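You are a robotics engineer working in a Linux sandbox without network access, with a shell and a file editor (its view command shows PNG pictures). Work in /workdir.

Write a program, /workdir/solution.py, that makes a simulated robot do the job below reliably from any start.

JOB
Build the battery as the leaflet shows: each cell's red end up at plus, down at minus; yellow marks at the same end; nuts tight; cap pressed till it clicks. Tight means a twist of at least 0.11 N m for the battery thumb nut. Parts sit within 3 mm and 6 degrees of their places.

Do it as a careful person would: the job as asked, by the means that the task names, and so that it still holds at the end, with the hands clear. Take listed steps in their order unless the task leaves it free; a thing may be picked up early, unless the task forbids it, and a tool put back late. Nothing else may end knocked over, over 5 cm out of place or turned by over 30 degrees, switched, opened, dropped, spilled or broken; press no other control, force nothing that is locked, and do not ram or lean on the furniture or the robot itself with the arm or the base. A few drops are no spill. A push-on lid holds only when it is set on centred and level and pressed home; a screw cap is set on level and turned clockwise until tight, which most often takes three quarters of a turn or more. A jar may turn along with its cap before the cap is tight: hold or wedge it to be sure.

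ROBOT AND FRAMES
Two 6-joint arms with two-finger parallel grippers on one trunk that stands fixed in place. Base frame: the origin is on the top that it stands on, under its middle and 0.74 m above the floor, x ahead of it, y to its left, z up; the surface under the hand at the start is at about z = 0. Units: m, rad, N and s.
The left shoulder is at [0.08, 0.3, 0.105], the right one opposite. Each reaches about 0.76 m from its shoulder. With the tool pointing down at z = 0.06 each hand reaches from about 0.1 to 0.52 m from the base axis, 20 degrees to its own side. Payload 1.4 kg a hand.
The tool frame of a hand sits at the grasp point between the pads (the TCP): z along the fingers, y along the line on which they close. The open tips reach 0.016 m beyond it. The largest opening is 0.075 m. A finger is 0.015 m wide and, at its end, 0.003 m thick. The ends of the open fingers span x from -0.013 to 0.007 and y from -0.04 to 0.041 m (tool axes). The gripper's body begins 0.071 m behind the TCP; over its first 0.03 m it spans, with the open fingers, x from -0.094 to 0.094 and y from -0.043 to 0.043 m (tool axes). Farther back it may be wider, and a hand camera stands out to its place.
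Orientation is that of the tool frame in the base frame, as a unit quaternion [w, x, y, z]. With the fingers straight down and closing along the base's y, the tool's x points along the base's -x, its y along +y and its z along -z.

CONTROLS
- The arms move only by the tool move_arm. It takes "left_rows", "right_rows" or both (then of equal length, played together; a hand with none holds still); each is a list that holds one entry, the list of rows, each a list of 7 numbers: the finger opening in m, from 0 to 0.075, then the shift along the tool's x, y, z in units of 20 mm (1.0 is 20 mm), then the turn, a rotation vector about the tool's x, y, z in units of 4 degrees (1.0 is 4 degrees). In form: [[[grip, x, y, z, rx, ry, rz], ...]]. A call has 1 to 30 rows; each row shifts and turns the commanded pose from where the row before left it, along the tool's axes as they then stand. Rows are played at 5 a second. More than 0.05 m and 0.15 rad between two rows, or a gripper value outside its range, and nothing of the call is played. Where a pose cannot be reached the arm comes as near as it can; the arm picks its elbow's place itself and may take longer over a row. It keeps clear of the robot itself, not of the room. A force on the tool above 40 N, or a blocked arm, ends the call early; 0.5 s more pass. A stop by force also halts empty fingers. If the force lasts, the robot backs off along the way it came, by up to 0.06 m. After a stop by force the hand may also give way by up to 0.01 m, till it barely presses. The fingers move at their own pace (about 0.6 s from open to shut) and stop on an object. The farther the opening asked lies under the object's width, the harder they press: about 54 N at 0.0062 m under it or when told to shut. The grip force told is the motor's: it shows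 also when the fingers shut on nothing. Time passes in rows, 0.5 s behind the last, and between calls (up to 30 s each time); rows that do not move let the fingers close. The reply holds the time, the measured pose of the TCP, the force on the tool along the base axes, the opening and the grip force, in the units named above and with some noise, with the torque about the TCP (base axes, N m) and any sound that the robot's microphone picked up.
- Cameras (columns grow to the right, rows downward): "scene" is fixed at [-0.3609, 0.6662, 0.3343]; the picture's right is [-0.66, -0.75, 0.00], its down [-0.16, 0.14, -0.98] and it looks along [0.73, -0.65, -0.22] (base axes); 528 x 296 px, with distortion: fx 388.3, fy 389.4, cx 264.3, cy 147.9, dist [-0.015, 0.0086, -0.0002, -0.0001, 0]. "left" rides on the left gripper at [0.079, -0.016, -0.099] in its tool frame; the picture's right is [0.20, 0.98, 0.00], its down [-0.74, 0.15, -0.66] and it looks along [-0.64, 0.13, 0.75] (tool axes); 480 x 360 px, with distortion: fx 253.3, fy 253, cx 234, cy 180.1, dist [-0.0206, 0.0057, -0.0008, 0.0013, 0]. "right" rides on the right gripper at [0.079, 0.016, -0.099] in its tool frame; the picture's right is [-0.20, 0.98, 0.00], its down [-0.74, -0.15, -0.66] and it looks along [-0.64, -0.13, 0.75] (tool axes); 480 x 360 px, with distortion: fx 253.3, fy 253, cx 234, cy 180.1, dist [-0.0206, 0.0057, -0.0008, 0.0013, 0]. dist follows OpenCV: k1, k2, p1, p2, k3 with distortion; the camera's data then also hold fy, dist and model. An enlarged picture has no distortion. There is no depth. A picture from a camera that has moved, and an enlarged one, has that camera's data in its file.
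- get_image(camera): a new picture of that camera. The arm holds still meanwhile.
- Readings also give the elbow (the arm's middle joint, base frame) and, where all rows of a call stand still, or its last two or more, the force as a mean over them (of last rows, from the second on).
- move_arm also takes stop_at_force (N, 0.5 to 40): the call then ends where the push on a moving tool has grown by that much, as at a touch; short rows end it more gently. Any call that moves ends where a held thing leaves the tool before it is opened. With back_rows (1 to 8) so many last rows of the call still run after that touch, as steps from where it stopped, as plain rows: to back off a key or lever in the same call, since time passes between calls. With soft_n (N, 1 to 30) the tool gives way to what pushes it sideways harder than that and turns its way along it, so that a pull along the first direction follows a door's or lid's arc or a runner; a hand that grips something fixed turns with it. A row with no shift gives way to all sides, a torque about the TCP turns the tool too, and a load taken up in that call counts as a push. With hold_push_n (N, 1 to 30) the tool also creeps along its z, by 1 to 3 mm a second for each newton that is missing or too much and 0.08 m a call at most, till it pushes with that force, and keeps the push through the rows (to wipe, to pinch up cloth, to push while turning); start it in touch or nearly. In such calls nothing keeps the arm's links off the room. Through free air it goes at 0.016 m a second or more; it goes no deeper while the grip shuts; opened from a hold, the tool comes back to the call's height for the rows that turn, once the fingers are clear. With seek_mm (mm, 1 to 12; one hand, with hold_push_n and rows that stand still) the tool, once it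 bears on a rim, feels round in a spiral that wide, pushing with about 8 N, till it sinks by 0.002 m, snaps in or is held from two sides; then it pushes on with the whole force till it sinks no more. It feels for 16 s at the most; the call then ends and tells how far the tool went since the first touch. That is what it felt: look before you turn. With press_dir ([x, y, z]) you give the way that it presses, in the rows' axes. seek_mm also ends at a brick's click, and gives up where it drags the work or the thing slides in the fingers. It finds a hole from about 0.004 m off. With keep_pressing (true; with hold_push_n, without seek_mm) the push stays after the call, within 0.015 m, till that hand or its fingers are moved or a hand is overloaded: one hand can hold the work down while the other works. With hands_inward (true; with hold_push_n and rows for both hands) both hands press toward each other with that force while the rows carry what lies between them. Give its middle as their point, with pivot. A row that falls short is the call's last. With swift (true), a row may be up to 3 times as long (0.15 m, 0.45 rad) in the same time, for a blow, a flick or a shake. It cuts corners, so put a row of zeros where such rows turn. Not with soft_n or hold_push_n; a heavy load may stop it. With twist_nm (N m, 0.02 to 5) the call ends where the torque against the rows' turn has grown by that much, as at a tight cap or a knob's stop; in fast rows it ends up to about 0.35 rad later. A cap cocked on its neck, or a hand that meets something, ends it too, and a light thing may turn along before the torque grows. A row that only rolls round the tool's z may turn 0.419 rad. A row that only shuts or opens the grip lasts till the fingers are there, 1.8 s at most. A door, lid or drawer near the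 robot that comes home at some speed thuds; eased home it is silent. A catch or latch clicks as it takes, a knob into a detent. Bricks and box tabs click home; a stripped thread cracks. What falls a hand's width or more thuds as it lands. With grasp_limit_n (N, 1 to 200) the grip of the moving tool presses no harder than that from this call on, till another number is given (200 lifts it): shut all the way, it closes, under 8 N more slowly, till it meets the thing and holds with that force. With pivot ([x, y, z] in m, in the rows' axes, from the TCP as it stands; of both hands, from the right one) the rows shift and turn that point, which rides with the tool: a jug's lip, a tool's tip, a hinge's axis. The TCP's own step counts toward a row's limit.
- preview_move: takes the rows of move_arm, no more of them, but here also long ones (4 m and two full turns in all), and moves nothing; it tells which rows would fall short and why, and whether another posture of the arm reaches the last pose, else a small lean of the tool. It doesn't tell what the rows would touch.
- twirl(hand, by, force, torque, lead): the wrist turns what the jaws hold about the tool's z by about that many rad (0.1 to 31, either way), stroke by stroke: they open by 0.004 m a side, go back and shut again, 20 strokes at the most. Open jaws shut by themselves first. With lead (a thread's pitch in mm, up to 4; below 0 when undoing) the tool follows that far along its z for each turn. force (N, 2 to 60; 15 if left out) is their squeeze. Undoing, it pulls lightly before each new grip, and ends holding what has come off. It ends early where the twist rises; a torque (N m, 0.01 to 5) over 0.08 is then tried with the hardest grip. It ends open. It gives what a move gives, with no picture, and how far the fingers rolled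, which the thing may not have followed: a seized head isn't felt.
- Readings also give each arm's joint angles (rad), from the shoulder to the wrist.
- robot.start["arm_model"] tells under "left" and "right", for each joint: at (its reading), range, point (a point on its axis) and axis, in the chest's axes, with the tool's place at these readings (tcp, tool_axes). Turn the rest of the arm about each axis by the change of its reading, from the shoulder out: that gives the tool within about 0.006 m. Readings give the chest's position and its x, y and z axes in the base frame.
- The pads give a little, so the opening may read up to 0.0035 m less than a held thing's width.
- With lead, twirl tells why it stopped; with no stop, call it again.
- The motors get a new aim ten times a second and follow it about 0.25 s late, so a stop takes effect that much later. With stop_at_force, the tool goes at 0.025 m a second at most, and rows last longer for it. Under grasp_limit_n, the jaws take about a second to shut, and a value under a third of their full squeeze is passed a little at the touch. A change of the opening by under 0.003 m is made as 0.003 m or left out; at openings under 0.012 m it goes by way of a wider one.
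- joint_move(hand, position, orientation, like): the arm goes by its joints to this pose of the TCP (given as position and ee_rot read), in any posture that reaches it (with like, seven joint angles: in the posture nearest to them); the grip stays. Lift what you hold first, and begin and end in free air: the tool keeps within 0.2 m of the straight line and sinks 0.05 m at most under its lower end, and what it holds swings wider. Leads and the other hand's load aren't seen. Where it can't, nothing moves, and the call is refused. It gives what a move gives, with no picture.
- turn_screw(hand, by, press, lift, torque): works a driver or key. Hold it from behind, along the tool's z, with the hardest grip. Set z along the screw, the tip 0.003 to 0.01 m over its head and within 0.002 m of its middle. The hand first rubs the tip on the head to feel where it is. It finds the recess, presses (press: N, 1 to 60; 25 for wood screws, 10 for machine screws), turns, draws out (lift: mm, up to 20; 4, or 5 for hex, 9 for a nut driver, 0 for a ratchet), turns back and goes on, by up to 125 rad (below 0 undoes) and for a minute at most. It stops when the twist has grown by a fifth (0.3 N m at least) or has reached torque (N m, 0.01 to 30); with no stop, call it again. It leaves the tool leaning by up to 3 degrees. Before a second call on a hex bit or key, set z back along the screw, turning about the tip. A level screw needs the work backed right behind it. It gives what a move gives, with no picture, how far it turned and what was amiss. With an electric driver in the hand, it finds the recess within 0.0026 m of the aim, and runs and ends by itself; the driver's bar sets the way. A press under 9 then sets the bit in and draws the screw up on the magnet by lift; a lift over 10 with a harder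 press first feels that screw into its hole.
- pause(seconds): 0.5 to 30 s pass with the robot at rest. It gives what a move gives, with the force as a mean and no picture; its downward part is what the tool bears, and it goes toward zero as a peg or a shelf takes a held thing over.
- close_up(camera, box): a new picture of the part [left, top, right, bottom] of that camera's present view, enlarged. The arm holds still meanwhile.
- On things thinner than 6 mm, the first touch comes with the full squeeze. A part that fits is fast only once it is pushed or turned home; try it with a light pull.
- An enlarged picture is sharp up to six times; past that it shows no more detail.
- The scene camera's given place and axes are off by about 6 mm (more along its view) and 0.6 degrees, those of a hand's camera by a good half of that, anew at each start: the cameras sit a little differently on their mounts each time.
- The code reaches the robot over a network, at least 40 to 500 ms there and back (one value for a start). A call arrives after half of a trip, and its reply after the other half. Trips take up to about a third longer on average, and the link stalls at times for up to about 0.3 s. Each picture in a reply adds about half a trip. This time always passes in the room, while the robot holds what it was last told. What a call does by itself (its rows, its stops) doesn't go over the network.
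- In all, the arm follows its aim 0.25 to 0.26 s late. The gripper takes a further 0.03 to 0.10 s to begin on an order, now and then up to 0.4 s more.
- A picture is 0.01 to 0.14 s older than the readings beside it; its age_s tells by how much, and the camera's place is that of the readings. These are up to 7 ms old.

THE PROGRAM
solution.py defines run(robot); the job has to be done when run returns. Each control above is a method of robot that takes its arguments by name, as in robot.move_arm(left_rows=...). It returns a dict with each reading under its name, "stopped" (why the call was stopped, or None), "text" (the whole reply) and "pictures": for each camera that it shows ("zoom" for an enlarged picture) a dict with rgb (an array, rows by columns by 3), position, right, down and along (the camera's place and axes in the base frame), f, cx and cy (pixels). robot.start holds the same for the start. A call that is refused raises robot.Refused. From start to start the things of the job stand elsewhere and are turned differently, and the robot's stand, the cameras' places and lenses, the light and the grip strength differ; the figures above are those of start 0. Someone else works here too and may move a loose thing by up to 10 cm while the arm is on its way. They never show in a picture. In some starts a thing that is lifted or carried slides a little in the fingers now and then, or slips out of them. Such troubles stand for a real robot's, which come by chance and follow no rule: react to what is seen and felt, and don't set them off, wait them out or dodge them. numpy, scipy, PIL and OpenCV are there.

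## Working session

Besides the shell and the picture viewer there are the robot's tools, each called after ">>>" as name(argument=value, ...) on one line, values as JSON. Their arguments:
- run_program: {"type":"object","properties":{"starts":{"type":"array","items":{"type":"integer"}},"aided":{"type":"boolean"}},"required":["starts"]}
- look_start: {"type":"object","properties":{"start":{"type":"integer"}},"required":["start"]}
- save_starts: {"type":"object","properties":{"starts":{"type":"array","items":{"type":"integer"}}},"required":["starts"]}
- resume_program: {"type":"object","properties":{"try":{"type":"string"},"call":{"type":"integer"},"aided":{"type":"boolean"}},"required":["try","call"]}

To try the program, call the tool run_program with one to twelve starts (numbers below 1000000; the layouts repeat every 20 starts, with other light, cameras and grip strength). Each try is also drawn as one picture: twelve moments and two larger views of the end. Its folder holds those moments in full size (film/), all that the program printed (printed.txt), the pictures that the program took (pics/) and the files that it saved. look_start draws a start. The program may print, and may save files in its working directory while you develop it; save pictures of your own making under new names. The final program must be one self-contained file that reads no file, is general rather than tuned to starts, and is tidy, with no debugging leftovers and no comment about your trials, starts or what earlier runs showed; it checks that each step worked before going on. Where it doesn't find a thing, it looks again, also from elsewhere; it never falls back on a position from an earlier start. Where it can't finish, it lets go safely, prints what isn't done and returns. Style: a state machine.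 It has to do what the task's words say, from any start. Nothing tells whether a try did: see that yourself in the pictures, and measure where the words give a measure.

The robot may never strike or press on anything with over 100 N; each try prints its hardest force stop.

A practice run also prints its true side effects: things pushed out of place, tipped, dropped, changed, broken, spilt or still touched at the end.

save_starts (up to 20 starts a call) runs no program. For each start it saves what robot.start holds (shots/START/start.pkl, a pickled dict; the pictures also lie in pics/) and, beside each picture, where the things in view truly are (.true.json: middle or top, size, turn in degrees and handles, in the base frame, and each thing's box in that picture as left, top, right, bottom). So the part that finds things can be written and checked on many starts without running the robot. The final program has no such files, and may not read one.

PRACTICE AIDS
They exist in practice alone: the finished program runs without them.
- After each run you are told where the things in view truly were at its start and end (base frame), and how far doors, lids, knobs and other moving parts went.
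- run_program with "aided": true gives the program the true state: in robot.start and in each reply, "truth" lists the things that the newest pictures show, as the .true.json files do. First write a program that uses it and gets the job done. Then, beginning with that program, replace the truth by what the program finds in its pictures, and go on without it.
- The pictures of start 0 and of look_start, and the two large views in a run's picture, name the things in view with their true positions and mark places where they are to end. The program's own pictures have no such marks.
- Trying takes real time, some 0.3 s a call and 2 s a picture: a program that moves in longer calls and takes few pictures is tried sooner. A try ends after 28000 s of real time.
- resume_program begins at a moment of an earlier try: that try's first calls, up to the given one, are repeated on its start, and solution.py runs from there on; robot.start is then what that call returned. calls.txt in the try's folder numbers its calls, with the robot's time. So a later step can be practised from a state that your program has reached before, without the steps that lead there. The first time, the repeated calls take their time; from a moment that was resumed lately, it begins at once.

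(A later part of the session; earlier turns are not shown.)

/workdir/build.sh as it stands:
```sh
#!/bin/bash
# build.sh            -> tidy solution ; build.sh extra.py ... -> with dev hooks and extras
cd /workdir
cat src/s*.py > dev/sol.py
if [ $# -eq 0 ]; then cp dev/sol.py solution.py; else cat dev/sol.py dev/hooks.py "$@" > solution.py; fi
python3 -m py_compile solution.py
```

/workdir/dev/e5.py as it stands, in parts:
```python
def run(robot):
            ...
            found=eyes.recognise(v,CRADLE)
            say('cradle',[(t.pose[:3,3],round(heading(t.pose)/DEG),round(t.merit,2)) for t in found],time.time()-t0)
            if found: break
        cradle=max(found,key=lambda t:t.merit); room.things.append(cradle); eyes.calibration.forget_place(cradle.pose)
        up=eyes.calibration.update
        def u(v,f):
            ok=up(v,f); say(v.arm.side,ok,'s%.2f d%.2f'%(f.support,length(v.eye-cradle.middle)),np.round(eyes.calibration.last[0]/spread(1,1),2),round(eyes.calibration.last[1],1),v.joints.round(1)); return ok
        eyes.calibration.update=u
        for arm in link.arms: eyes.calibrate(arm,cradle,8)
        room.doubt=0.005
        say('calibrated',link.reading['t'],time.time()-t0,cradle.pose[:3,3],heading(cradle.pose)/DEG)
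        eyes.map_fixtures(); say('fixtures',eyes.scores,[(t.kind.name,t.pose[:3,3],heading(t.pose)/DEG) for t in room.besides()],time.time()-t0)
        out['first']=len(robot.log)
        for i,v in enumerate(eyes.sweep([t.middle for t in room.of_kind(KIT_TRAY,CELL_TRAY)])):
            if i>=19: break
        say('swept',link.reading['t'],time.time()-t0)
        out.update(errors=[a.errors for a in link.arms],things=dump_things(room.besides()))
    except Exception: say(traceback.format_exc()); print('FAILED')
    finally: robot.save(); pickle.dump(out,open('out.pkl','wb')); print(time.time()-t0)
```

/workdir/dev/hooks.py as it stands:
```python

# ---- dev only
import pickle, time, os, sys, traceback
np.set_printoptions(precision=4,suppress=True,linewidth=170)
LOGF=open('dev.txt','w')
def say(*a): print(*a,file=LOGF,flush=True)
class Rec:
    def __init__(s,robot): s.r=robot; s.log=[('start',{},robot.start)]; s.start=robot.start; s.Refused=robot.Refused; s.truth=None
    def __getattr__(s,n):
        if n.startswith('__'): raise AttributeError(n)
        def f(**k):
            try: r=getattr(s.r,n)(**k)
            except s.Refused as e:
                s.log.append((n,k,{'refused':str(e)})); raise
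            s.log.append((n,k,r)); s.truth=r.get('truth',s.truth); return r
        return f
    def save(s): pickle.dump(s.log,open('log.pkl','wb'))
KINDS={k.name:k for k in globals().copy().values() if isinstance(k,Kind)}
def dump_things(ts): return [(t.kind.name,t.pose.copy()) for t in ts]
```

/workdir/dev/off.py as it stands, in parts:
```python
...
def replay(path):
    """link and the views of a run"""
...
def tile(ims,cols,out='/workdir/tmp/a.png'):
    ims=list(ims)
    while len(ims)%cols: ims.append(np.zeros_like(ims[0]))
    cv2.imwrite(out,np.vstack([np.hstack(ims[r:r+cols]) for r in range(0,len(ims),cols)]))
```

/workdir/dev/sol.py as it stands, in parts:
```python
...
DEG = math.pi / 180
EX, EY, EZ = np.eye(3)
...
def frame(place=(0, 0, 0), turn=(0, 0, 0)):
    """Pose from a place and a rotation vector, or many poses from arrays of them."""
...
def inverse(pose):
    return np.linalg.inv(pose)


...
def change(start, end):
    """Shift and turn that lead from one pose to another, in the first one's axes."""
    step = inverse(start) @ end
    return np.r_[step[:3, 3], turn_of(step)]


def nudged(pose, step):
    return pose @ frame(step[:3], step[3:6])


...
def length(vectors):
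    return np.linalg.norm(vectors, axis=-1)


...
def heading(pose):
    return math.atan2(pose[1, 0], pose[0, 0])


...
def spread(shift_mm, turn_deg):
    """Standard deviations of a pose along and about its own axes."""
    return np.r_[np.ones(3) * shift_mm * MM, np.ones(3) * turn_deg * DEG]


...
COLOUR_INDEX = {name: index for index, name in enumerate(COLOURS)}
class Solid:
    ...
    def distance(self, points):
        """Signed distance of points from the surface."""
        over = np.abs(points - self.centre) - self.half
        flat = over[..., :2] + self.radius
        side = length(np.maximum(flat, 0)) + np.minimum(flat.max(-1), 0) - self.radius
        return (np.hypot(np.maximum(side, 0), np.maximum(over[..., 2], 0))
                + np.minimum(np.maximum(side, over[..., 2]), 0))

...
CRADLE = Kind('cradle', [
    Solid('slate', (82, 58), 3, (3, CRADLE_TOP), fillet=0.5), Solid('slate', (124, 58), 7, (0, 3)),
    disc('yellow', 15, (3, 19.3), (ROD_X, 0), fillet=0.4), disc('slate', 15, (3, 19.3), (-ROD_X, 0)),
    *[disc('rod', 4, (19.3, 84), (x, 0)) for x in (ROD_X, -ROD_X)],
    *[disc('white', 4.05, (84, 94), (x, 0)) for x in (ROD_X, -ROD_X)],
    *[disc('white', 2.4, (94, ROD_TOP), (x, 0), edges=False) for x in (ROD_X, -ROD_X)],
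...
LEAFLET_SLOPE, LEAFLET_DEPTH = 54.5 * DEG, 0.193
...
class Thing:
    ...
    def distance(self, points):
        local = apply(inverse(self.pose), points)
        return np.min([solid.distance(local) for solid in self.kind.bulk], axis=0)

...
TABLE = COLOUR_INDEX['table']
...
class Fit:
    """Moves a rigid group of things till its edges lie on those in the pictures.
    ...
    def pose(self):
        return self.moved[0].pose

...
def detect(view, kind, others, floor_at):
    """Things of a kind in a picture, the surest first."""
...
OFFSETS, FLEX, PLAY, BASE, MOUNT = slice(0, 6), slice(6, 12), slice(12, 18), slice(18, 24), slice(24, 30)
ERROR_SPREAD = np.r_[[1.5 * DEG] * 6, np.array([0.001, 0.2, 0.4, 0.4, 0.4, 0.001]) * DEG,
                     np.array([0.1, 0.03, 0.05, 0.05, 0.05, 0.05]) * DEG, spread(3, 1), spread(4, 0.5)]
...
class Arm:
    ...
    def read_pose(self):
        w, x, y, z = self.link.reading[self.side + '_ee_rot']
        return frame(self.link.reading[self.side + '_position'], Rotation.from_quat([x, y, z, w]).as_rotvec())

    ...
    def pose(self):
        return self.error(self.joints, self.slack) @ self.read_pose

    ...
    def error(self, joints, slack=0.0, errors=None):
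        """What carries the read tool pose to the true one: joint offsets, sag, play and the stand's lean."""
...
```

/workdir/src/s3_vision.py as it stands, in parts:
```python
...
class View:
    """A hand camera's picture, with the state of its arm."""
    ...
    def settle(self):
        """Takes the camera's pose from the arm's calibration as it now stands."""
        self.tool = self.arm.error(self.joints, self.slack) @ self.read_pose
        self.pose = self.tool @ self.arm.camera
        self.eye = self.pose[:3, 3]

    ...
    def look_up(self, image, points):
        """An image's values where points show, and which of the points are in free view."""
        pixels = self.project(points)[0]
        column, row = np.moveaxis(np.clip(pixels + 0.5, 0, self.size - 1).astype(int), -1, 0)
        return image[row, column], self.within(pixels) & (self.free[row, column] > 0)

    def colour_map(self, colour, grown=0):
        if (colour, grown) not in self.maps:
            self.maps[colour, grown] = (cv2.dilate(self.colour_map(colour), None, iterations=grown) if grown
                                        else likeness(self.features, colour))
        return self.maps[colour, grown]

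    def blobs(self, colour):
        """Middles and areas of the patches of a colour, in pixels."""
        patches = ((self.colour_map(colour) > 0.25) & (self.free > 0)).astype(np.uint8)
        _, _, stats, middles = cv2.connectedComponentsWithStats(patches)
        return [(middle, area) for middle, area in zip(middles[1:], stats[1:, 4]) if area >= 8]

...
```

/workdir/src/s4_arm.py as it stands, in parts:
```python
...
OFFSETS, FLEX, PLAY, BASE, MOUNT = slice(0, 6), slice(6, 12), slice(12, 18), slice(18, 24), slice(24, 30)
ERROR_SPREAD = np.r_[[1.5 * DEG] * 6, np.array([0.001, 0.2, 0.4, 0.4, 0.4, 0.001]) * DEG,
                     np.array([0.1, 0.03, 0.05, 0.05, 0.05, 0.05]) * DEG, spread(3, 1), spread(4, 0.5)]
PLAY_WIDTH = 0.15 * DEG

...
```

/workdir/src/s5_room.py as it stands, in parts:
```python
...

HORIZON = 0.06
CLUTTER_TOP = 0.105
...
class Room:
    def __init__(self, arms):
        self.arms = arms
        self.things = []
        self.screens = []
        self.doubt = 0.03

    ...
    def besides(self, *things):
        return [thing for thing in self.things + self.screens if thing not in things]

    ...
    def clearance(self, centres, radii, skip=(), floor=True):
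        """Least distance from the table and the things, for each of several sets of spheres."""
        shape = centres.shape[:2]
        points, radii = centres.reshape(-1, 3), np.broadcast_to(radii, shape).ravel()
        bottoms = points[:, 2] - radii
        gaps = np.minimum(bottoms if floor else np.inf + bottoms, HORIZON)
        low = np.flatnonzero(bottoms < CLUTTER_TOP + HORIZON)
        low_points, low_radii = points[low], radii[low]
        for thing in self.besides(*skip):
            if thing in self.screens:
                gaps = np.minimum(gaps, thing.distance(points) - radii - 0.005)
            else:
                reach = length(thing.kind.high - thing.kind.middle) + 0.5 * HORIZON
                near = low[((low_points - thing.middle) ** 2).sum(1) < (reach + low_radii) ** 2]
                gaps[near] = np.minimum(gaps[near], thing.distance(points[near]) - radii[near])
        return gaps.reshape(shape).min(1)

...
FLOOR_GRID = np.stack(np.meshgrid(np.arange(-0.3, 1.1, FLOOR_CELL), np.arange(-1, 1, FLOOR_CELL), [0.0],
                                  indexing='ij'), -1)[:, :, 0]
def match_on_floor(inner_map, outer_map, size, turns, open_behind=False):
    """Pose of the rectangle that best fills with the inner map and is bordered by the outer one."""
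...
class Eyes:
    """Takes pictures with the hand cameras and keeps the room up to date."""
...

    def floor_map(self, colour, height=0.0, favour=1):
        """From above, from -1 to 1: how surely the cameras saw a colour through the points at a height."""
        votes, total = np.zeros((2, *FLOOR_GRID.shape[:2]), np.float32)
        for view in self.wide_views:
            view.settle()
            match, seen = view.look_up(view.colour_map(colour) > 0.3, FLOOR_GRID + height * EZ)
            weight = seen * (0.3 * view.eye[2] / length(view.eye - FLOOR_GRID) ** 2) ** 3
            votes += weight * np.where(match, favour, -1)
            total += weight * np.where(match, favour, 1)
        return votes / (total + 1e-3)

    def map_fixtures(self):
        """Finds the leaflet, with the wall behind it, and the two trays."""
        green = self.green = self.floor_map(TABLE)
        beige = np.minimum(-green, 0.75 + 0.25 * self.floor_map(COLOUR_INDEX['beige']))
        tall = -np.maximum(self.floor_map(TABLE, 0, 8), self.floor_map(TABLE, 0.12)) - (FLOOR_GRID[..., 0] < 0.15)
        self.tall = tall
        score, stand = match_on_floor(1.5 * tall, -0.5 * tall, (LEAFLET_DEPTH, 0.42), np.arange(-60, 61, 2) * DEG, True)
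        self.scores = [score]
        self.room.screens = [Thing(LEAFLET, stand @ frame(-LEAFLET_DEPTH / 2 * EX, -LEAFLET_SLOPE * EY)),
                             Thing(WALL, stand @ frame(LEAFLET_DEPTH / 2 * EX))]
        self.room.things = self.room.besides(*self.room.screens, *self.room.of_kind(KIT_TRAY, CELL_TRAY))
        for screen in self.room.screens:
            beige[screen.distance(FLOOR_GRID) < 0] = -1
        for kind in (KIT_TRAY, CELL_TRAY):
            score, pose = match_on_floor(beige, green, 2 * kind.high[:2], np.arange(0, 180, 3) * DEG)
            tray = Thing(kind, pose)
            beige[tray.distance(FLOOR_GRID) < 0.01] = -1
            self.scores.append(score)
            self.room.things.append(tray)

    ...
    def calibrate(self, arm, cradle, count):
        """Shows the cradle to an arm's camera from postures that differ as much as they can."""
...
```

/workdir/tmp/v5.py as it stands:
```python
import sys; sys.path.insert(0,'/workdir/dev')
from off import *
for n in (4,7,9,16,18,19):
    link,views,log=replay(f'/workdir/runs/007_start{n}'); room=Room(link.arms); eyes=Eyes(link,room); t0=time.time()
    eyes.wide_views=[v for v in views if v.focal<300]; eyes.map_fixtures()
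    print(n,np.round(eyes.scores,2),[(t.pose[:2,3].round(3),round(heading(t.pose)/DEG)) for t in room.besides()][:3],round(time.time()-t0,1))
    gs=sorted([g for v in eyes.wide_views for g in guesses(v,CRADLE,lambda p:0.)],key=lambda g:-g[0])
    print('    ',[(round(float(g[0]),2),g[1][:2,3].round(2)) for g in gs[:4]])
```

View /workdir/tmp/a.png

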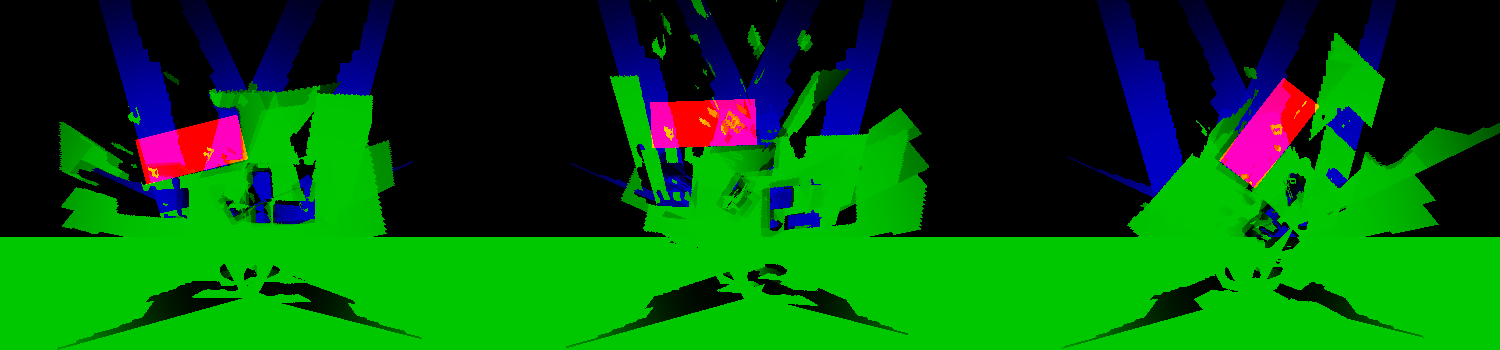

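```bash
cd /workdir && python3 - <<'EOF'
s=open('/workdir/src/s5_room.py').read()
s=s.replace("""        tall = -np.maximum(self.floor_map(TABLE, 0, 8), self.floor_map(TABLE, 0.12)) - (FLOOR_GRID[..., 0] < 0.15)
""","""        low = (self.floor_map(TABLE, 0.12) > 0.1) | (FLOOR_GRID[..., 0] < 0.15)
        tall = np.where(low, -1, -self.floor_map(TABLE, 0, 4)).astype(np.float32)
""")
s=s.replace("HORIZON = 0.06","HORIZON = 0.08").replace("self.doubt = 0.03","self.doubt = 0.05")
s=s.replace("+ 0.5 * HORIZON","+ 0.03").replace("bottoms < CLUTTER_TOP + HORIZON","bottoms < CLUTTER_TOP + 0.03")
open('/workdir/src/s5_room.py','w').write(s)
s=open('/workdir/dev/e5.py').read()
s=s.replace("""        for arm in link.arms: eyes.calibrate(arm,cradle,8)
        room.doubt=0.005
""","""        for arm in link.arms: eyes.calibrate(arm,cradle,3)
        eyes.map_fixtures(); say('fixtures',eyes.scores,[(t.kind.name,t.pose[:3,3],heading(t.pose)/DEG) for t in room.besides()],time.time()-t0)
        room.doubt=0.015
        for arm in link.arms[::-1]: eyes.calibrate(arm,cradle,6)
        room.doubt=0.005
""")
open('/workdir/dev/e5.py','w').write(s)
EOF
./build.sh dev/e5.py; python3 tmp/v5.py | grep -v '^  '
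```

```text
4 [0.65 0.53 0.38] [(array([ 0.32 , -0.128]), 93), (array([0.268, 0.336]), 93), (array([0.406, 0.221]), 14)] 3.2
7 [0.61 0.47 0.47] [(array([ 0.28 , -0.168]), 99), (array([0.364, 0.304]), 177), (array([0.512, 0.181]), 2)] 3.0
9 [0.72 0.54 0.5 ] [(array([ 0.304, -0.208]), 0), (array([0.32, 0.32]), 0), (array([0.508, 0.103]), -4)] 3.0
16 [0.68 0.56 0.56] [(array([ 0.508, -0.372]), 135), (array([ 0.176, -0.048]), 135), (array([0.379, 0.32 ]), 48)] 3.0
18 [0.6  0.48 0.62] [(array([ 0.524, -0.336]), 45), (array([ 0.184, -0.028]), 135), (array([ 0.532, -0.083]), 38)] 3.0
19 [0.75 0.7  0.43] [(array([ 0.316, -0.02 ]), 90), (array([0.296, 0.448]), 93), (array([0.488, 0.185]), 2)] 3.0
```

>>> run_program(starts=[7,16], aided=true)

```text
start 7: the program ran to its end; ended at 188 s after 116 calls; force stops 0; side effects: none; picture: runs/008_start7/film.png
truly, at the start (base frame, m): cell cradle middle [0.294, 0.104, 0.048], turned 150.0 degrees; round cell middle [0.3, 0.407, 0.039], turned -92.0 degrees; round cell middle [0.36, 0.405, 0.039], turned -92.0 degrees; round cell middle [0.298, 0.349, 0.039], turned -92.0 degrees; round cell middle [0.358, 0.348, 0.039], turned -92.0 degrees; round cell middle [0.316, 0.275, 0.039], turned 166.0 degrees; round cell middle [0.356, 0.29, 0.039], turned -92.0 degrees; top holder middle [0.256, -0.086, 0.011], turned -84.0 degrees; terminal block middle [0.316, -0.178, 0.015], turned -84.0 degrees; battery cover middle [0.345, -0.077, 0.009], turned -84.0 degrees; battery thumb nut middle [0.37, -0.265, 0.006], turned 72.0 degrees; dust cap middle [0.42, -0.203, 0.007], turned -166.0 degrees; cell tray middle [0.32, 0.349, 0.01], turned -92.0 degrees; battery leaflet middle [0.554, 0.191, 0.133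], turned -88.0 degrees; battery kit tray middle [0.293, -0.133, 0.005], turned -84.0 degrees
truly, at the end (base frame, m): cell cradle middle [0.294, 0.104, 0.048], turned 150.0 degrees; round cell middle [0.3, 0.407, 0.039], turned -92.0 degrees; round cell middle [0.36, 0.405, 0.039], turned -92.0 degrees; round cell middle [0.298, 0.349, 0.039], turned -92.0 degrees; round cell middle [0.358, 0.348, 0.039], turned -92.0 degrees; round cell middle [0.316, 0.275, 0.039], turned 166.0 degrees; round cell middle [0.356, 0.29, 0.039], turned -92.0 degrees; link bar middle [0.121, -0.171, 0.005], turned -90.0 degrees; link bar middle [0.264, -0.204, 0.009], turned -84.0 degrees; top holder middle [0.256, -0.086, 0.011], turned -84.0 degrees; terminal block middle [0.316, -0.178, 0.015], turned -84.0 degrees; battery cover middle [0.345, -0.077, 0.009], turned -84.0 degrees; battery thumb nut middle [0.37, -0.265, 0.006], turned 72.0 degrees; battery thumb nut middle [0.339, -0.225, 0.01], turned -150.0 degrees; dust cap middle [0.42, -0.203, 0.007], turned -166.0 degrees; battery kit tray middle [0.293, -0.133, 0.005], turned -84.0 degrees
75.35594344139099

start 16: the program ran to its end; ended at 141 s after 94 calls; force stops 0; side effects: none; picture: runs/008_start16/film.png
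truly, at the start (base frame, m): cell cradle middle [0.332, -0.186, 0.048], turned 170.0 degrees; round cell middle [0.12, -0.018, 0.039], turned -45.0 degrees; round cell middle [0.162, 0.024, 0.039], turned -45.0 degrees; round cell middle [0.161, -0.059, 0.039], turned -45.0 degrees; round cell middle [0.208, 0.011, 0.039], turned -120.0 degrees; round cell middle [0.201, -0.099, 0.039], turned -45.0 degrees; round cell middle [0.244, -0.057, 0.039], turned -45.0 degrees; link bar middle [0.396, -0.606, 0.005], turned 90.0 degrees; link bar middle [0.445, -0.424, 0.009], turned -13.0 degrees; top holder middle [0.461, -0.359, 0.011], turned -45.0 degrees; terminal block middle [0.609, -0.378, 0.015], turned 52.0 degrees; battery cover middle [0.525, -0.296, 0.009], turned -45.0 degrees; battery thumb nut middle [0.668, -0.349, 0.006], turned 92.0 degrees; battery thumb nut middle [0.637, -0.288, 0.006], turned 170.0 degrees; dust cap middle [0.44, -0.256, 0.007], turned -45.0 degrees; battery kit tray middle [0.519, -0.372, 0.005], turned -45.0 degrees
truly, at the end (base frame, m): cell cradle middle [0.315, -0.212, 0.048], turned 140.0 degrees; round cell middle [0.12, -0.018, 0.039], turned -45.0 degrees; round cell middle [0.162, 0.024, 0.039], turned -45.0 degrees; round cell middle [0.161, -0.059, 0.039], turned -45.0 degrees; round cell middle [0.208, 0.011, 0.039], turned -120.0 degrees; round cell middle [0.201, -0.099, 0.039], turned -45.0 degrees; round cell middle [0.244, -0.057, 0.039], turned -45.0 degrees; link bar middle [0.396, -0.606, 0.005], turned 90.0 degrees; link bar middle [0.445, -0.477, 0.009], turned -6.0 degrees; top holder middle [0.453, -0.411, 0.011], turned -38.0 degrees; terminal block middle [0.602, -0.412, 0.015], turned 59.0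 degrees; battery cover middle [0.508, -0.341, 0.009], turned -38.0 degrees; battery thumb nut middle [0.668, -0.349, 0.006], turned 92.0 degrees; battery thumb nut middle [0.634, -0.323, 0.006], turned 144.0 degrees; dust cap middle [0.44, -0.256, 0.007], turned -45.0 degrees; cell tray middle [0.176, -0.043, 0.01], turned -45.0 degrees
FAILED
65.1605851650238
```

```bash
cd /workdir && cut -c1-260 runs/008_start7/dev.txt; cut -c1-260 runs/008_start16/dev.txt; tail -5 runs/008_start16/calls.txt | cut -c1-200
```

```text
fixtures [np.float32(0.65172464), np.float32(0.46408302), np.float32(0.44805223)] [('kit tray', array([ 0.28 , -0.168,  0.   ]), 99.0), ('cell tray', array([0.352, 0.368, 0.   ]), 87.0), ('leaflet', array([0.5116, 0.1806, 0.    ]), 1.9999999999999996), ('wall'
[(np.float64(0.52), array([0.31, 0.1 ])), (np.float64(0.51), array([0.31, 0.1 ])), (np.float64(0.48), array([0.32, 0.08])), (np.float64(0.44), array([0.31, 0.05])), (np.float64(0.42), array([0.32, 0.07]))]
cradle [(array([0.3133, 0.0939, 0.0063]), 148, np.float64(0.77))] 11.825091123580933
left True s0.85 d0.31 [-9.87  5.8  -1.4  -1.37 -3.69 -0.02] 4.5 [0.4 0.  1.4 1.4 1.6 1.9]
left True s0.83 d0.32 [ 9.84 -8.71  4.9   0.04 -1.29  0.29] 4.7 [ 1.  -0.6  1.9  1.1  1.7  0.9]
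left True s0.85 d0.35 [-2.33 -5.49  2.18 -0.7   0.21  0.11] 4.3 [ 1.4 -0.6  2.1  1.4  2.3 -1.8]
right True s0.89 d0.28 [ 14.31 -30.08 -12.14  -3.12   6.03  -1.55] 20.4 [ 1.   0.3  1.4  1.2  1.6 -1.9]
right True s0.90 d0.34 [-7.58  7.15  9.13 -0.23  2.02  0.79] 5.2 [0.4 0.4 1.3 1.1 0.9 1.8]
right True s0.81 d0.41 [  3.33  -4.14 -10.04  -1.31  -0.48   0.16] 23.2 [ 0.7 -0.7  2.2  1.   1.2  1.3]
fixtures [np.float32(0.774389), np.float32(0.74172795), np.float32(0.72384894)] [('cradle', array([0.2964, 0.1165, 0.    ]), 153.70349231749302), ('kit tray', array([ 0.312, -0.124,  0.   ]), 99.0), ('cell tray', array([0.308, 0.368, 0.   ]), 93.0), ('leaflet'
right True s0.80 d0.36 [ 2.34 -3.38  1.79  0.63  0.22 -0.4 ] 15.0 [ 1.3  0.3  1.1  1.4  2.  -1.8]
right True s0.79 d0.37 [-1.05 -0.84 -1.35  0.1   0.53  0.23] 3.3 [ 1.3  0.1  1.3  1.4  1.5 -0.1]
right True s0.80 d0.47 [ 0.78 -3.63 -0.56 -0.41  0.53  0.18] 9.3 [ 0.4 -0.5  1.9  1.   1.2 -1.3]
right True s0.84 d0.40 [-2.58 -0.56 -0.33  0.47  0.85  0.14] 12.6 [0.3 0.5 1.  1.4 0.6 1.1]
right True s0.85 d0.29 [-0.48  2.15  2.23  0.64  0.24  0.01] 12.3 [1.1 0.1 1.6 1.1 1.7 1.6]
right True s0.84 d0.30 [-0.07  0.66 -0.16  0.25  0.08 -0.14] 2.5 [0.6 0.2 1.6 0.9 0.9 1.5]
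left True s0.87 d0.28 [-1.06  1.4   0.56 -0.03 -0.05  0.03] 3.0 [ 1.5 -0.7  2.4  1.2  2.2 -1.8]
left True s0.82 d0.27 [ 0.53  2.88  0.82 -0.34 -0.   -0.  ] 5.8 [ 0.7  0.3  1.3  1.4  1.5 -1.9]
left True s0.80 d0.29 [ 0.52  1.58 -0.55 -0.17 -0.15 -0.15] 3.1 [ 1.3 -0.3  1.9  1.3  2.1  1.6]
left True s0.86 d0.29 [-1.94  1.12 -1.57  0.22  0.76 -0.35] 9.5 [ 0.1 -1.1  2.5  0.7  1.1  1.4]
left True s0.82 d0.30 [-1.52  0.2   1.2  -0.12 -0.02  0.18] 5.0 [-0.   0.   1.8  1.4  0.9  1.7]
left True s0.80 d0.24 [-0.85 -1.11  0.53 -0.24 -0.07 -0.06] 5.2 [0.7 0.2 1.6 1.2 1.4 1.1]
calibrated 126.4 53.151806116104126 [0.2935 0.1154 0.    ] 153.5585486180459
fixtures [np.float32(0.792993), np.float32(0.73761773), np.float32(0.73072284)] [('cradle', array([0.2935, 0.1154, 0.    ]), 153.5585486180459), ('kit tray', array([ 0.308, -0.124,  0.   ]), 99.0), ('cell tray', array([0.308, 0.364, 0.   ]), 93.0), ('leaflet',
swept 188.1 75.34505438804626
fixtures [np.float32(0.7636729), np.float32(0.67793715), np.float32(0.55971456)] [('kit tray', array([ 0.512, -0.376,  0.   ]), 132.0), ('cell tray', array([ 0.176, -0.044,  0.   ]), 135.0), ('leaflet', array([0.3874, 0.3403, 0.    ]), 48.00000000000001), ('wa
[(np.float64(0.55), array([ 0.33, -0.19])), (np.float64(0.54), array([ 0.33, -0.19])), (np.float64(0.54), array([ 0.33, -0.19])), (np.float64(0.54), array([ 0.33, -0.19])), (np.float64(0.52), array([ 0.33, -0.19]))]
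cradle [(array([ 0.3375, -0.1856, -0.0031]), 168, np.float64(0.71))] 10.867503881454468
left True s0.89 d0.48 [-18.36 -31.94  33.45  -5.84   0.69   2.01] 3.9 [1.4 0.1 1.  1.3 1.9 1.9]
left True s0.76 d0.48 [-6.22  3.69 -4.74  0.08  0.32 -0.1 ] 0.9 [ 1.2 -0.6  2.   0.8  1.9 -1.8]
left True s0.80 d0.38 [ 3.1  -2.19  2.87 -0.21  0.07 -0.21] 2.2 [ 1.2  0.3  0.9  1.4  1.6 -0.2]
right True s0.86 d0.28 [11.2  -4.29 -4.61  0.55  0.45 -1.69] 1.6 [ 0.9 -0.6  2.1  1.3  2.  -1.9]
right True s0.83 d0.32 [ 3.46  1.05 -2.49  0.28  0.65 -0.08] 2.8 [-0.1 -0.9  2.3  0.9  1.2  2. ]
right True s0.79 d0.27 [-1.3  -0.91 -2.28 -0.17  1.09 -0.07] 1.2 [0.5 0.1 1.5 1.4 1.8 1.9]
fixtures [np.float32(0.7800203), np.float32(0.60901505), np.float32(0.7365532)] [('cradle', array([ 0.3318, -0.1782,  0.    ]), 171.42937894218463), ('kit tray', array([ 0.528, -0.36 ,  0.   ]), 138.0), ('cell tray', array([ 0.172, -0.04 ,  0.   ]), 138.0), ('
right True s0.84 d0.32 [ 0.05 -0.93 -0.53 -0.28 -0.13 -0.09] 1.0 [ 1.2 -0.2  1.9  1.4  2.4 -1.7]
right True s0.83 d0.34 [ 0.84  0.27 -0.19  0.32  0.57 -0.14] 5.2 [-0.5 -0.8  2.2  1.4  0.9 -0.3]
right True s0.88 d0.28 [ 1.    0.03  1.46 -0.34 -0.78  0.26] 8.4 [-0.3 -0.8  2.5  0.6  0.8  1.4]
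right True s0.82 d0.32 [ 1.83  1.77 -1.99  0.43 -0.37 -0.38] 9.4 [ 1.5 -0.6  2.2  1.3  2.1  0.2]
right True s0.85 d0.29 [-0.14 -0.66  0.09 -0.16  0.18 -0.21] 1.9 [ 0.4 -0.2  1.7  1.4  1.6  0.4]
right True s0.83 d0.30 [-1.91 -0.8  -0.09 -0.42  0.22 -0.04] 4.5 [ 0.9 -1.4  2.7  0.6  2.1  1.6]
left False s0.82 d0.34 [-14.35 -22.12 -16.66   1.36   0.95 -24.84] 6109.1 [0.6 0.8 0.6 1.  0.8 1.8]
left False s0.85 d0.41 [-29.33 -36.31 -14.73   1.78  -1.57 -35.21] 7646.7 [ 0.9 -0.4  2.1  0.4  1.2  1.4]
left False s0.80 d0.28 [-18.71 -24.86  -2.36  -0.63  -0.8  -29.77] 9370.5 [ 1.2  0.4  1.2  0.8  1.7 -1.9]
left False s0.85 d0.42 [-18.17 -31.83  -2.69  -0.17   0.   -30.15] 14525.6 [1.6 0.3 0.9 1.4 2.1 0.3]
left False s0.82 d0.41 [  9.34 -14.99  -4.76   3.33  -1.7  -30.09] 9777.5 [0.8 0.2 1.2 1.3 1.  0.6]
left False s0.87 d0.47 [-12.87 -31.85   3.56   2.11  -2.13 -30.66] 17618.9 [ 1.  -0.1  1.3  1.3  1.5  1.8]
left False s0.82 d0.33 [-18.13  -4.3   -8.92   2.17  -0.25 -30.57] 6093.4 [0.6 0.3 1.4 1.2 0.7 1.5]
left False s0.75 d0.44 [ -7.99 -38.59  -3.21   0.4   -1.91 -30.81] 4103.6 [ 1.2 -0.8  2.3  0.3  1.8 -1.4]
left False s0.79 d0.39 [-42.69 -64.25  17.54   0.51  -2.82 -35.14] 7091.5 [ 1.6 -0.   1.7  0.9  2.4 -0.3]
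left False s0.79 d0.42 [-13.27 -23.5  -10.54   0.28  -1.76 -29.38] 8719.3 [ 1.  -0.1  1.5  1.3  1.1 -0.8]
left False s0.80 d0.26 [-16.87 -27.76  -6.11   0.11  -0.83 -29.17] 8771.0 [ 1.1  0.7  0.6  1.2  1.8 -0.9]
left False s0.77 d0.53 [-11.38 -35.13   8.34   0.3   -0.92 -31.13] 11275.0 [ 1.4 -0.5  1.6  1.2  1.5  0.1]
Traceback (most recent call last):
  File "solution.py", line 1302, in run
    for arm in link.arms[::-1]: eyes.calibrate(arm,cradle,6)
                                ~~~~~~~~~~~~~~^^^^^^^^^^^^^^
  File "solution.py", line 1225, in calibrate
    raise Setback(f'the {arm.side} camera has seen too little of the cradle')
<run_path>.Setback: the left camera has seen too little of the cradle

90 137.0 s close_up
91 137.5 s close_up
92 140.3 s move_arm
93 140.4 s close_up
94 140.8 s close_up
```

View /workdir/runs/008_start16/film.png

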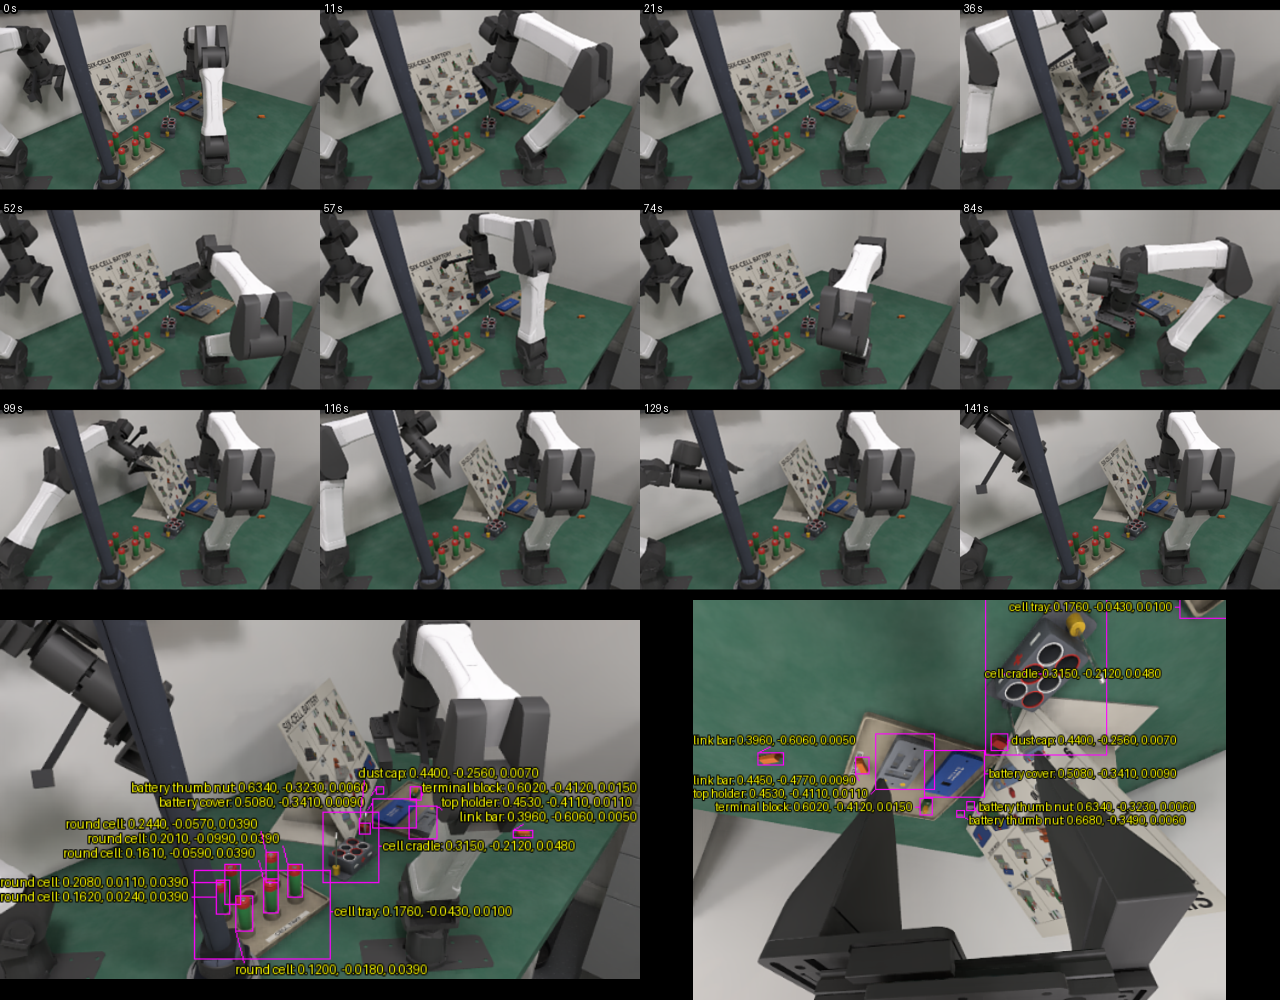

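```bash
cd /workdir && python3 - <<'EOF'
s=open('/workdir/src/s5_room.py').read()
a=s.index("    def floor_map(self"); b=s.index("        self.scores = [score]")
s=s[:a]+'''    def floor_map(self, test, height=0.0, favour=1):
        """From above, from -1 to 1: how surely the points at a height show where a test of the picture holds."""
        votes, total = np.zeros((2, *FLOOR_GRID.shape[:2]), np.float32)
        for view in self.wide_views:
            view.settle()
            match, seen = view.look_up(test(view), FLOOR_GRID + height * EZ)
            weight = seen * (0.3 * view.eye[2] / length(view.eye - FLOOR_GRID) ** 2) ** 2
            votes += weight * np.where(match, favour, -1)
            total += weight * np.where(match, favour, 1)
        return votes / (total + 5e-3)

    def map_fixtures(self):
        """Finds the leaflet, with the wall behind it, and the two trays."""
        green = self.green = self.floor_map(View.shows_table)
        beige = np.minimum(-green, 0.75 + 0.25 * self.floor_map(View.shows_tray))
        low = (self.floor_map(View.shows_table, 0.12) > 0.1) | (FLOOR_GRID[..., 0] < 0.15)
        tall = np.where(low, -1, -self.floor_map(View.shows_table, 0, 3)).astype(np.float32)
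        self.tall = tall; self.printed = self.floor_map(View.shows_print, 0.06, 2)
        score, stand = match_on_floor(tall + 0.5 * self.printed, -0.6 * tall, (LEAFLET_DEPTH, 0.42), np.arange(-60, 61, 2) * DEG, True)
'''+s[b:]
open('/workdir/src/s5_room.py','w').write(s)
s=open('/workdir/src/s3_vision.py').read()
s=s.replace('''    def blobs(self, colour):''','''    def shows_table(self):
        return self.colour_map(TABLE) > 0.3

    def shows_tray(self):
        return self.colour_map(COLOUR_INDEX['beige']) > 0.4

    def shows_print(self):
        """Where fine dark detail lies on a pale ground."""
        bright = np.ascontiguousarray(self.features[..., 2])
        detail = cv2.morphologyEx(bright, cv2.MORPH_BLACKHAT, np.ones((5, 5))) > 0.12
        pale = (length(self.features[..., :2]) < 0.2) & (bright > 4.75)
        detail, pale = (cv2.blur(image.astype(np.float32), (31, 31)) for image in (detail, pale))
        return (detail > 0.04) & (pale > 0.45)

    def blobs(self, colour):''')
open('/workdir/src/s3_vision.py','w').write(s)
EOF
./build.sh dev/e5.py; python3 tmp/v5.py | grep -v '^  '; cat > tmp/v6.py <<'EOF'
import sys; sys.path.insert(0,'/workdir/dev')
from off import *
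ims=[]; im2=[]
for n,cnt in (('008_start7',6),('008_start16',6),('008_start16',12),('008_start7',24)):
    link,views,log=replay(f'/workdir/runs/{n}'); room=Room(link.arms); eyes=Eyes(link,room); t0=time.time()
    eyes.wide_views=[v for v in views if v.focal<260][:cnt]
    if cnt>20:
        for a,e in zip(link.arms,pickle.load(open(f'/workdir/runs/{n}/out.pkl','rb'))['errors']): a.errors=e
    eyes.map_fixtures(); g=eyes.tall
    print(n,np.round(eyes.scores,2),[(t.pose[:2,3].round(3),round(heading(t.pose)/DEG)) for t in room.besides()][:3],round(time.time()-t0,1))
    im=np.dstack([np.clip(g,0,1)*200,np.clip(-g,0,1)*100+np.clip(eyes.printed,0,1)*150,(room.screens[0].distance(FLOOR_GRID)<0)*255]).astype(np.uint8)
    ims.append(im[::-1,::-1][:,10:490])
    v=eyes.wide_views[cnt%5*3%6]; r=v.raw[...,::-1].copy(); r[v.shows_print(),2]=255; im2.append(r[:350])
tile(ims+im2,4)
EOF
python3 tmp/v6.py
```

```text
4 [0.59 0.51 0.34] [(array([ 0.32 , -0.128]), 93), (array([0.268, 0.336]), 93), (array([0.41 , 0.213]), 14)] 3.0
7 [0.59 0.45 0.42] [(array([ 0.284, -0.168]), 99), (array([0.364, 0.304]), 177), (array([0.512, 0.181]), 2)] 3.0
9 [0.75 0.52 0.49] [(array([ 0.304, -0.208]), 0), (array([0.32, 0.32]), 0), (array([0.504, 0.103]), -4)] 3.1
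16 [0.55 0.52 0.51] [(array([ 0.508, -0.372]), 135), (array([ 0.176, -0.044]), 135), (array([ 0.509, -0.152]), 52)] 2.9
18 [0.6  0.47 0.57] [(array([ 0.524, -0.336]), 45), (array([ 0.184, -0.028]), 135), (array([ 0.52 , -0.101]), 42)] 3.1
19 [0.66 0.67 0.4 ] [(array([ 0.316, -0.02 ]), 90), (array([0.296, 0.448]), 93), (array([0.488, 0.185]), 2)] 3.2
008_start7 [0.64 0.45 0.42] [(array([ 0.28 , -0.168]), 99), (array([0.352, 0.368]), 87), (array([0.508, 0.192]), 0)] 3.4
008_start16 [0.58 0.64 0.51] [(array([ 0.512, -0.376]), 132), (array([ 0.176, -0.044]), 135), (array([ 0.506, -0.15 ]), 50)] 3.2
008_start16 [0.62 0.44 0.45] [(array([ 0.512, -0.372]), 132), (array([ 0.176, -0.048]), 135), (array([ 0.507, -0.158]), 54)] 4.1
008_start7 [0.8  0.71 0.7 ] [(array([ 0.308, -0.124]), 99), (array([0.308, 0.364]), 93), (array([0.456, 0.21 ]), 6)] 5.7
```

View /workdir/tmp/a.png

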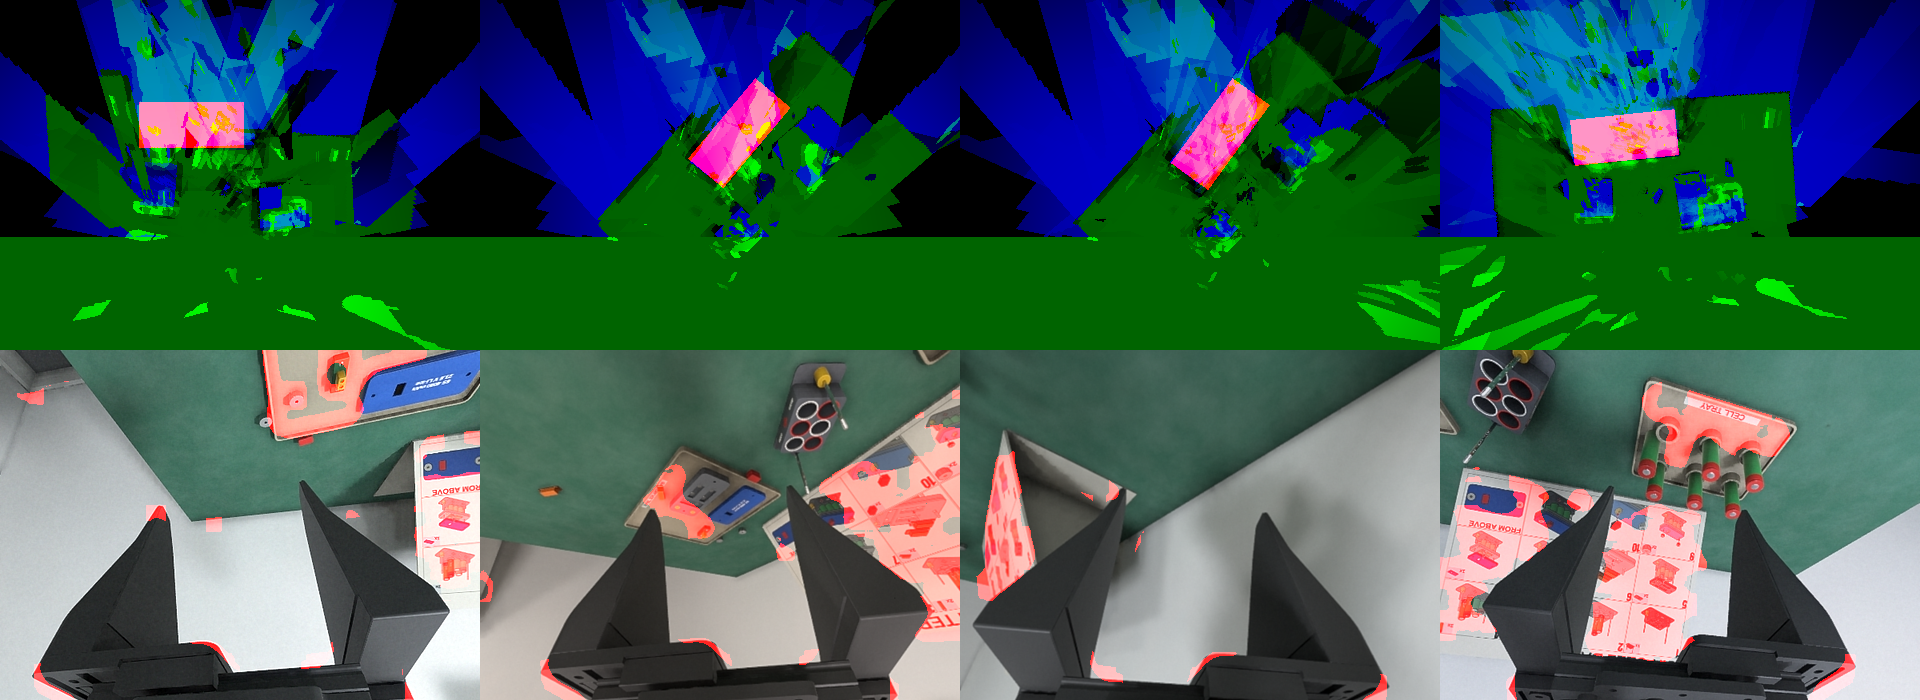

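```bash
cd /workdir && cat > tmp/v7.py <<'EOF'
import sys,os; sys.path.insert(0,'/workdir/dev')
from off import *
def sightings(run,maxn=99):
    link,views,log=replay('/workdir/runs/'+run); S=[]
    for v in views:
        if v.focal<270: continue
        th=detect(v,CRADLE,[],lambda p:0.)
        if not th: continue
        t=th[0]; f=Fit([t],[v],[],frame(t.middle),spread(15,5),windows=(1.5,1,.6))
        if f.support>.7 and f.count>400: S.append((v,f))
        if len(S)>=maxn: break
    return link,S
def batch(link,S,sig,label):
    from scipy.optimize import least_squares
    n=len(sig)
    def res(x,raw=False):
        R=[]; C=frame((x[-3],x[-2],0),(0,0,x[-1]))
        for i,a in enumerate(link.arms):
            own=[(v,f) for v,f in S if v.arm is a]; e=x[i*n:(i+1)*n]*sig
            E=a.error(np.array([v.joints for v,f in own]),np.array([v.slack for v,f in own]),e)
            for (v,f),Ei in zip(own,E):
                cam=Ei@v.read_pose@nudged(a.mount,e[MOUNT])
                R.append(change(f.pivot,v.pose@inverse(cam)@C@inverse(f.pose)@f.pivot)/spread(1,1))
        R=np.array(R)
        return R if raw else np.r_[(R/(.5,.5,.5,.15,.15,.15)).ravel(),x[:-3]]
    x0=np.r_[np.zeros(2*n),S[0][1].pose[:2,3],heading(S[0][1].pose)]
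    r=least_squares(res,x0); R=res(r.x,True)
    print(label,'rms',np.sqrt((R**2).mean(0)).round(2),'prior cost %.1f'%(r.x[:-3]**2).sum(),r.x[-3:]/(1,1,DEG))
    return r.x
if __name__=='__main__':
  for run,m in (('008_start7',99),('008_start16',13)):
    link,S=sightings(run,m); print(run,len(S))
    batch(link,S,ERROR_SPREAD,'now')
    sig=ERROR_SPREAD.copy(); sig[BASE]=spread(10,2); sig[OFFSETS]=2*DEG; sig[FLEX]*=1.5; sig[PLAY]*=2
    x=batch(link,S,sig,'wide')
    for i in (0,1):
        e=x[i*30:i*30+30]*sig; print('  off',(e[OFFSETS]/DEG).round(1),'flex',(e[FLEX]/DEG).round(2),'play',(e[PLAY]/DEG).round(2),'base',(e[BASE]/spread(1,1)).round(1),'mount',(e[MOUNT]/spread(1,1)).round(1))
EOF
python3 tmp/v7.py
```

```text
008_start7 15
now rms [0.48 0.49 0.43 0.15 0.13 0.13] prior cost 52.6 [  0.2936   0.115  153.6142]
wide rms [0.47 0.45 0.43 0.15 0.14 0.13] prior cost 28.4 [  0.2952   0.1108 152.697 ]
  off [-1.6  0.2  0.2  4.1 -0.6  1.9] flex [ 0.    0.06 -0.14  0.46  0.9  -0.  ] play [-0.15  0.02  0.04 -0.02 -0.02 -0.04] base [ 6.9 -2.  -2.4  0.6 -0.5  1.6] mount [-1.4 -1.5 -5.1  0.2 -0.1 -0.1]
  off [ 1.3  0.1 -0.4 -6.   1.3 -2.6] flex [-0.    0.06 -0.01  0.04  0.62  0.  ] play [-0.04  0.    0.   -0.04  0.01 -0.04] base [-6.9  2.  -1.7 -0.4 -1.   1.3] mount [ 2.2  1.9  0.1  0.2  0.2 -0.1]
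008_start16 13
now rms [1.61 1.5  3.09 0.27 0.57 1.5 ] prior cost 5047.2 [  0.3616  -0.2346 159.8965]
wide rms [1.2  1.17 2.31 0.21 0.26 0.77] prior cost 3026.9 [  0.3908  -0.2329 161.6479]
  off [13.1 58.2  8.5  2.8 50.  -3. ] flex [-0.   -5.85 -4.15  1.67  8.95 -0.  ] play [ 0.13 -0.75 -0.02 -0.25 -0.76 -0.01] base [-41.    7.4  60.1 -11.4  40.4 -13.1] mount [11.9 11.7 -1.7  1.7 -1.2 -1.3]
  off [-4.1  0.5 -1.9 -0.5 -0.2 -1.3] flex [0.   0.08 0.27 0.09 0.69 0.  ] play [-0.16 -0.03  0.06  0.02 -0.02 -0.  ] base [41.  -7.4  1.2 -0.2 -0.7 -4.1] mount [-3.  -3.2 -1.3 -0.1  0.1  0.1]
```

```bash
cd /workdir && python3 - <<'EOF'
s=open('/workdir/src/s4_arm.py').read()
a=s.index("ERROR_SPREAD = "); b=s.index("PLAY_WIDTH")
s=s[:a]+'''ERROR_SPREAD = np.r_[np.array([2, 1, 1, 3.5, 2, 2]) * DEG, np.array([0.001, 0.15, 0.3, 0.4, 0.7, 0.001]) * DEG,
                     np.array([0.12, 0.03, 0.05, 0.05, 0.05, 0.05]) * DEG, spread((10, 8, 6), 1), spread(4, 0.4)]
'''+s[b:]
open('/workdir/src/s4_arm.py','w').write(s)
EOF
./build.sh dev/e5.py
```

```text
(no output)
```

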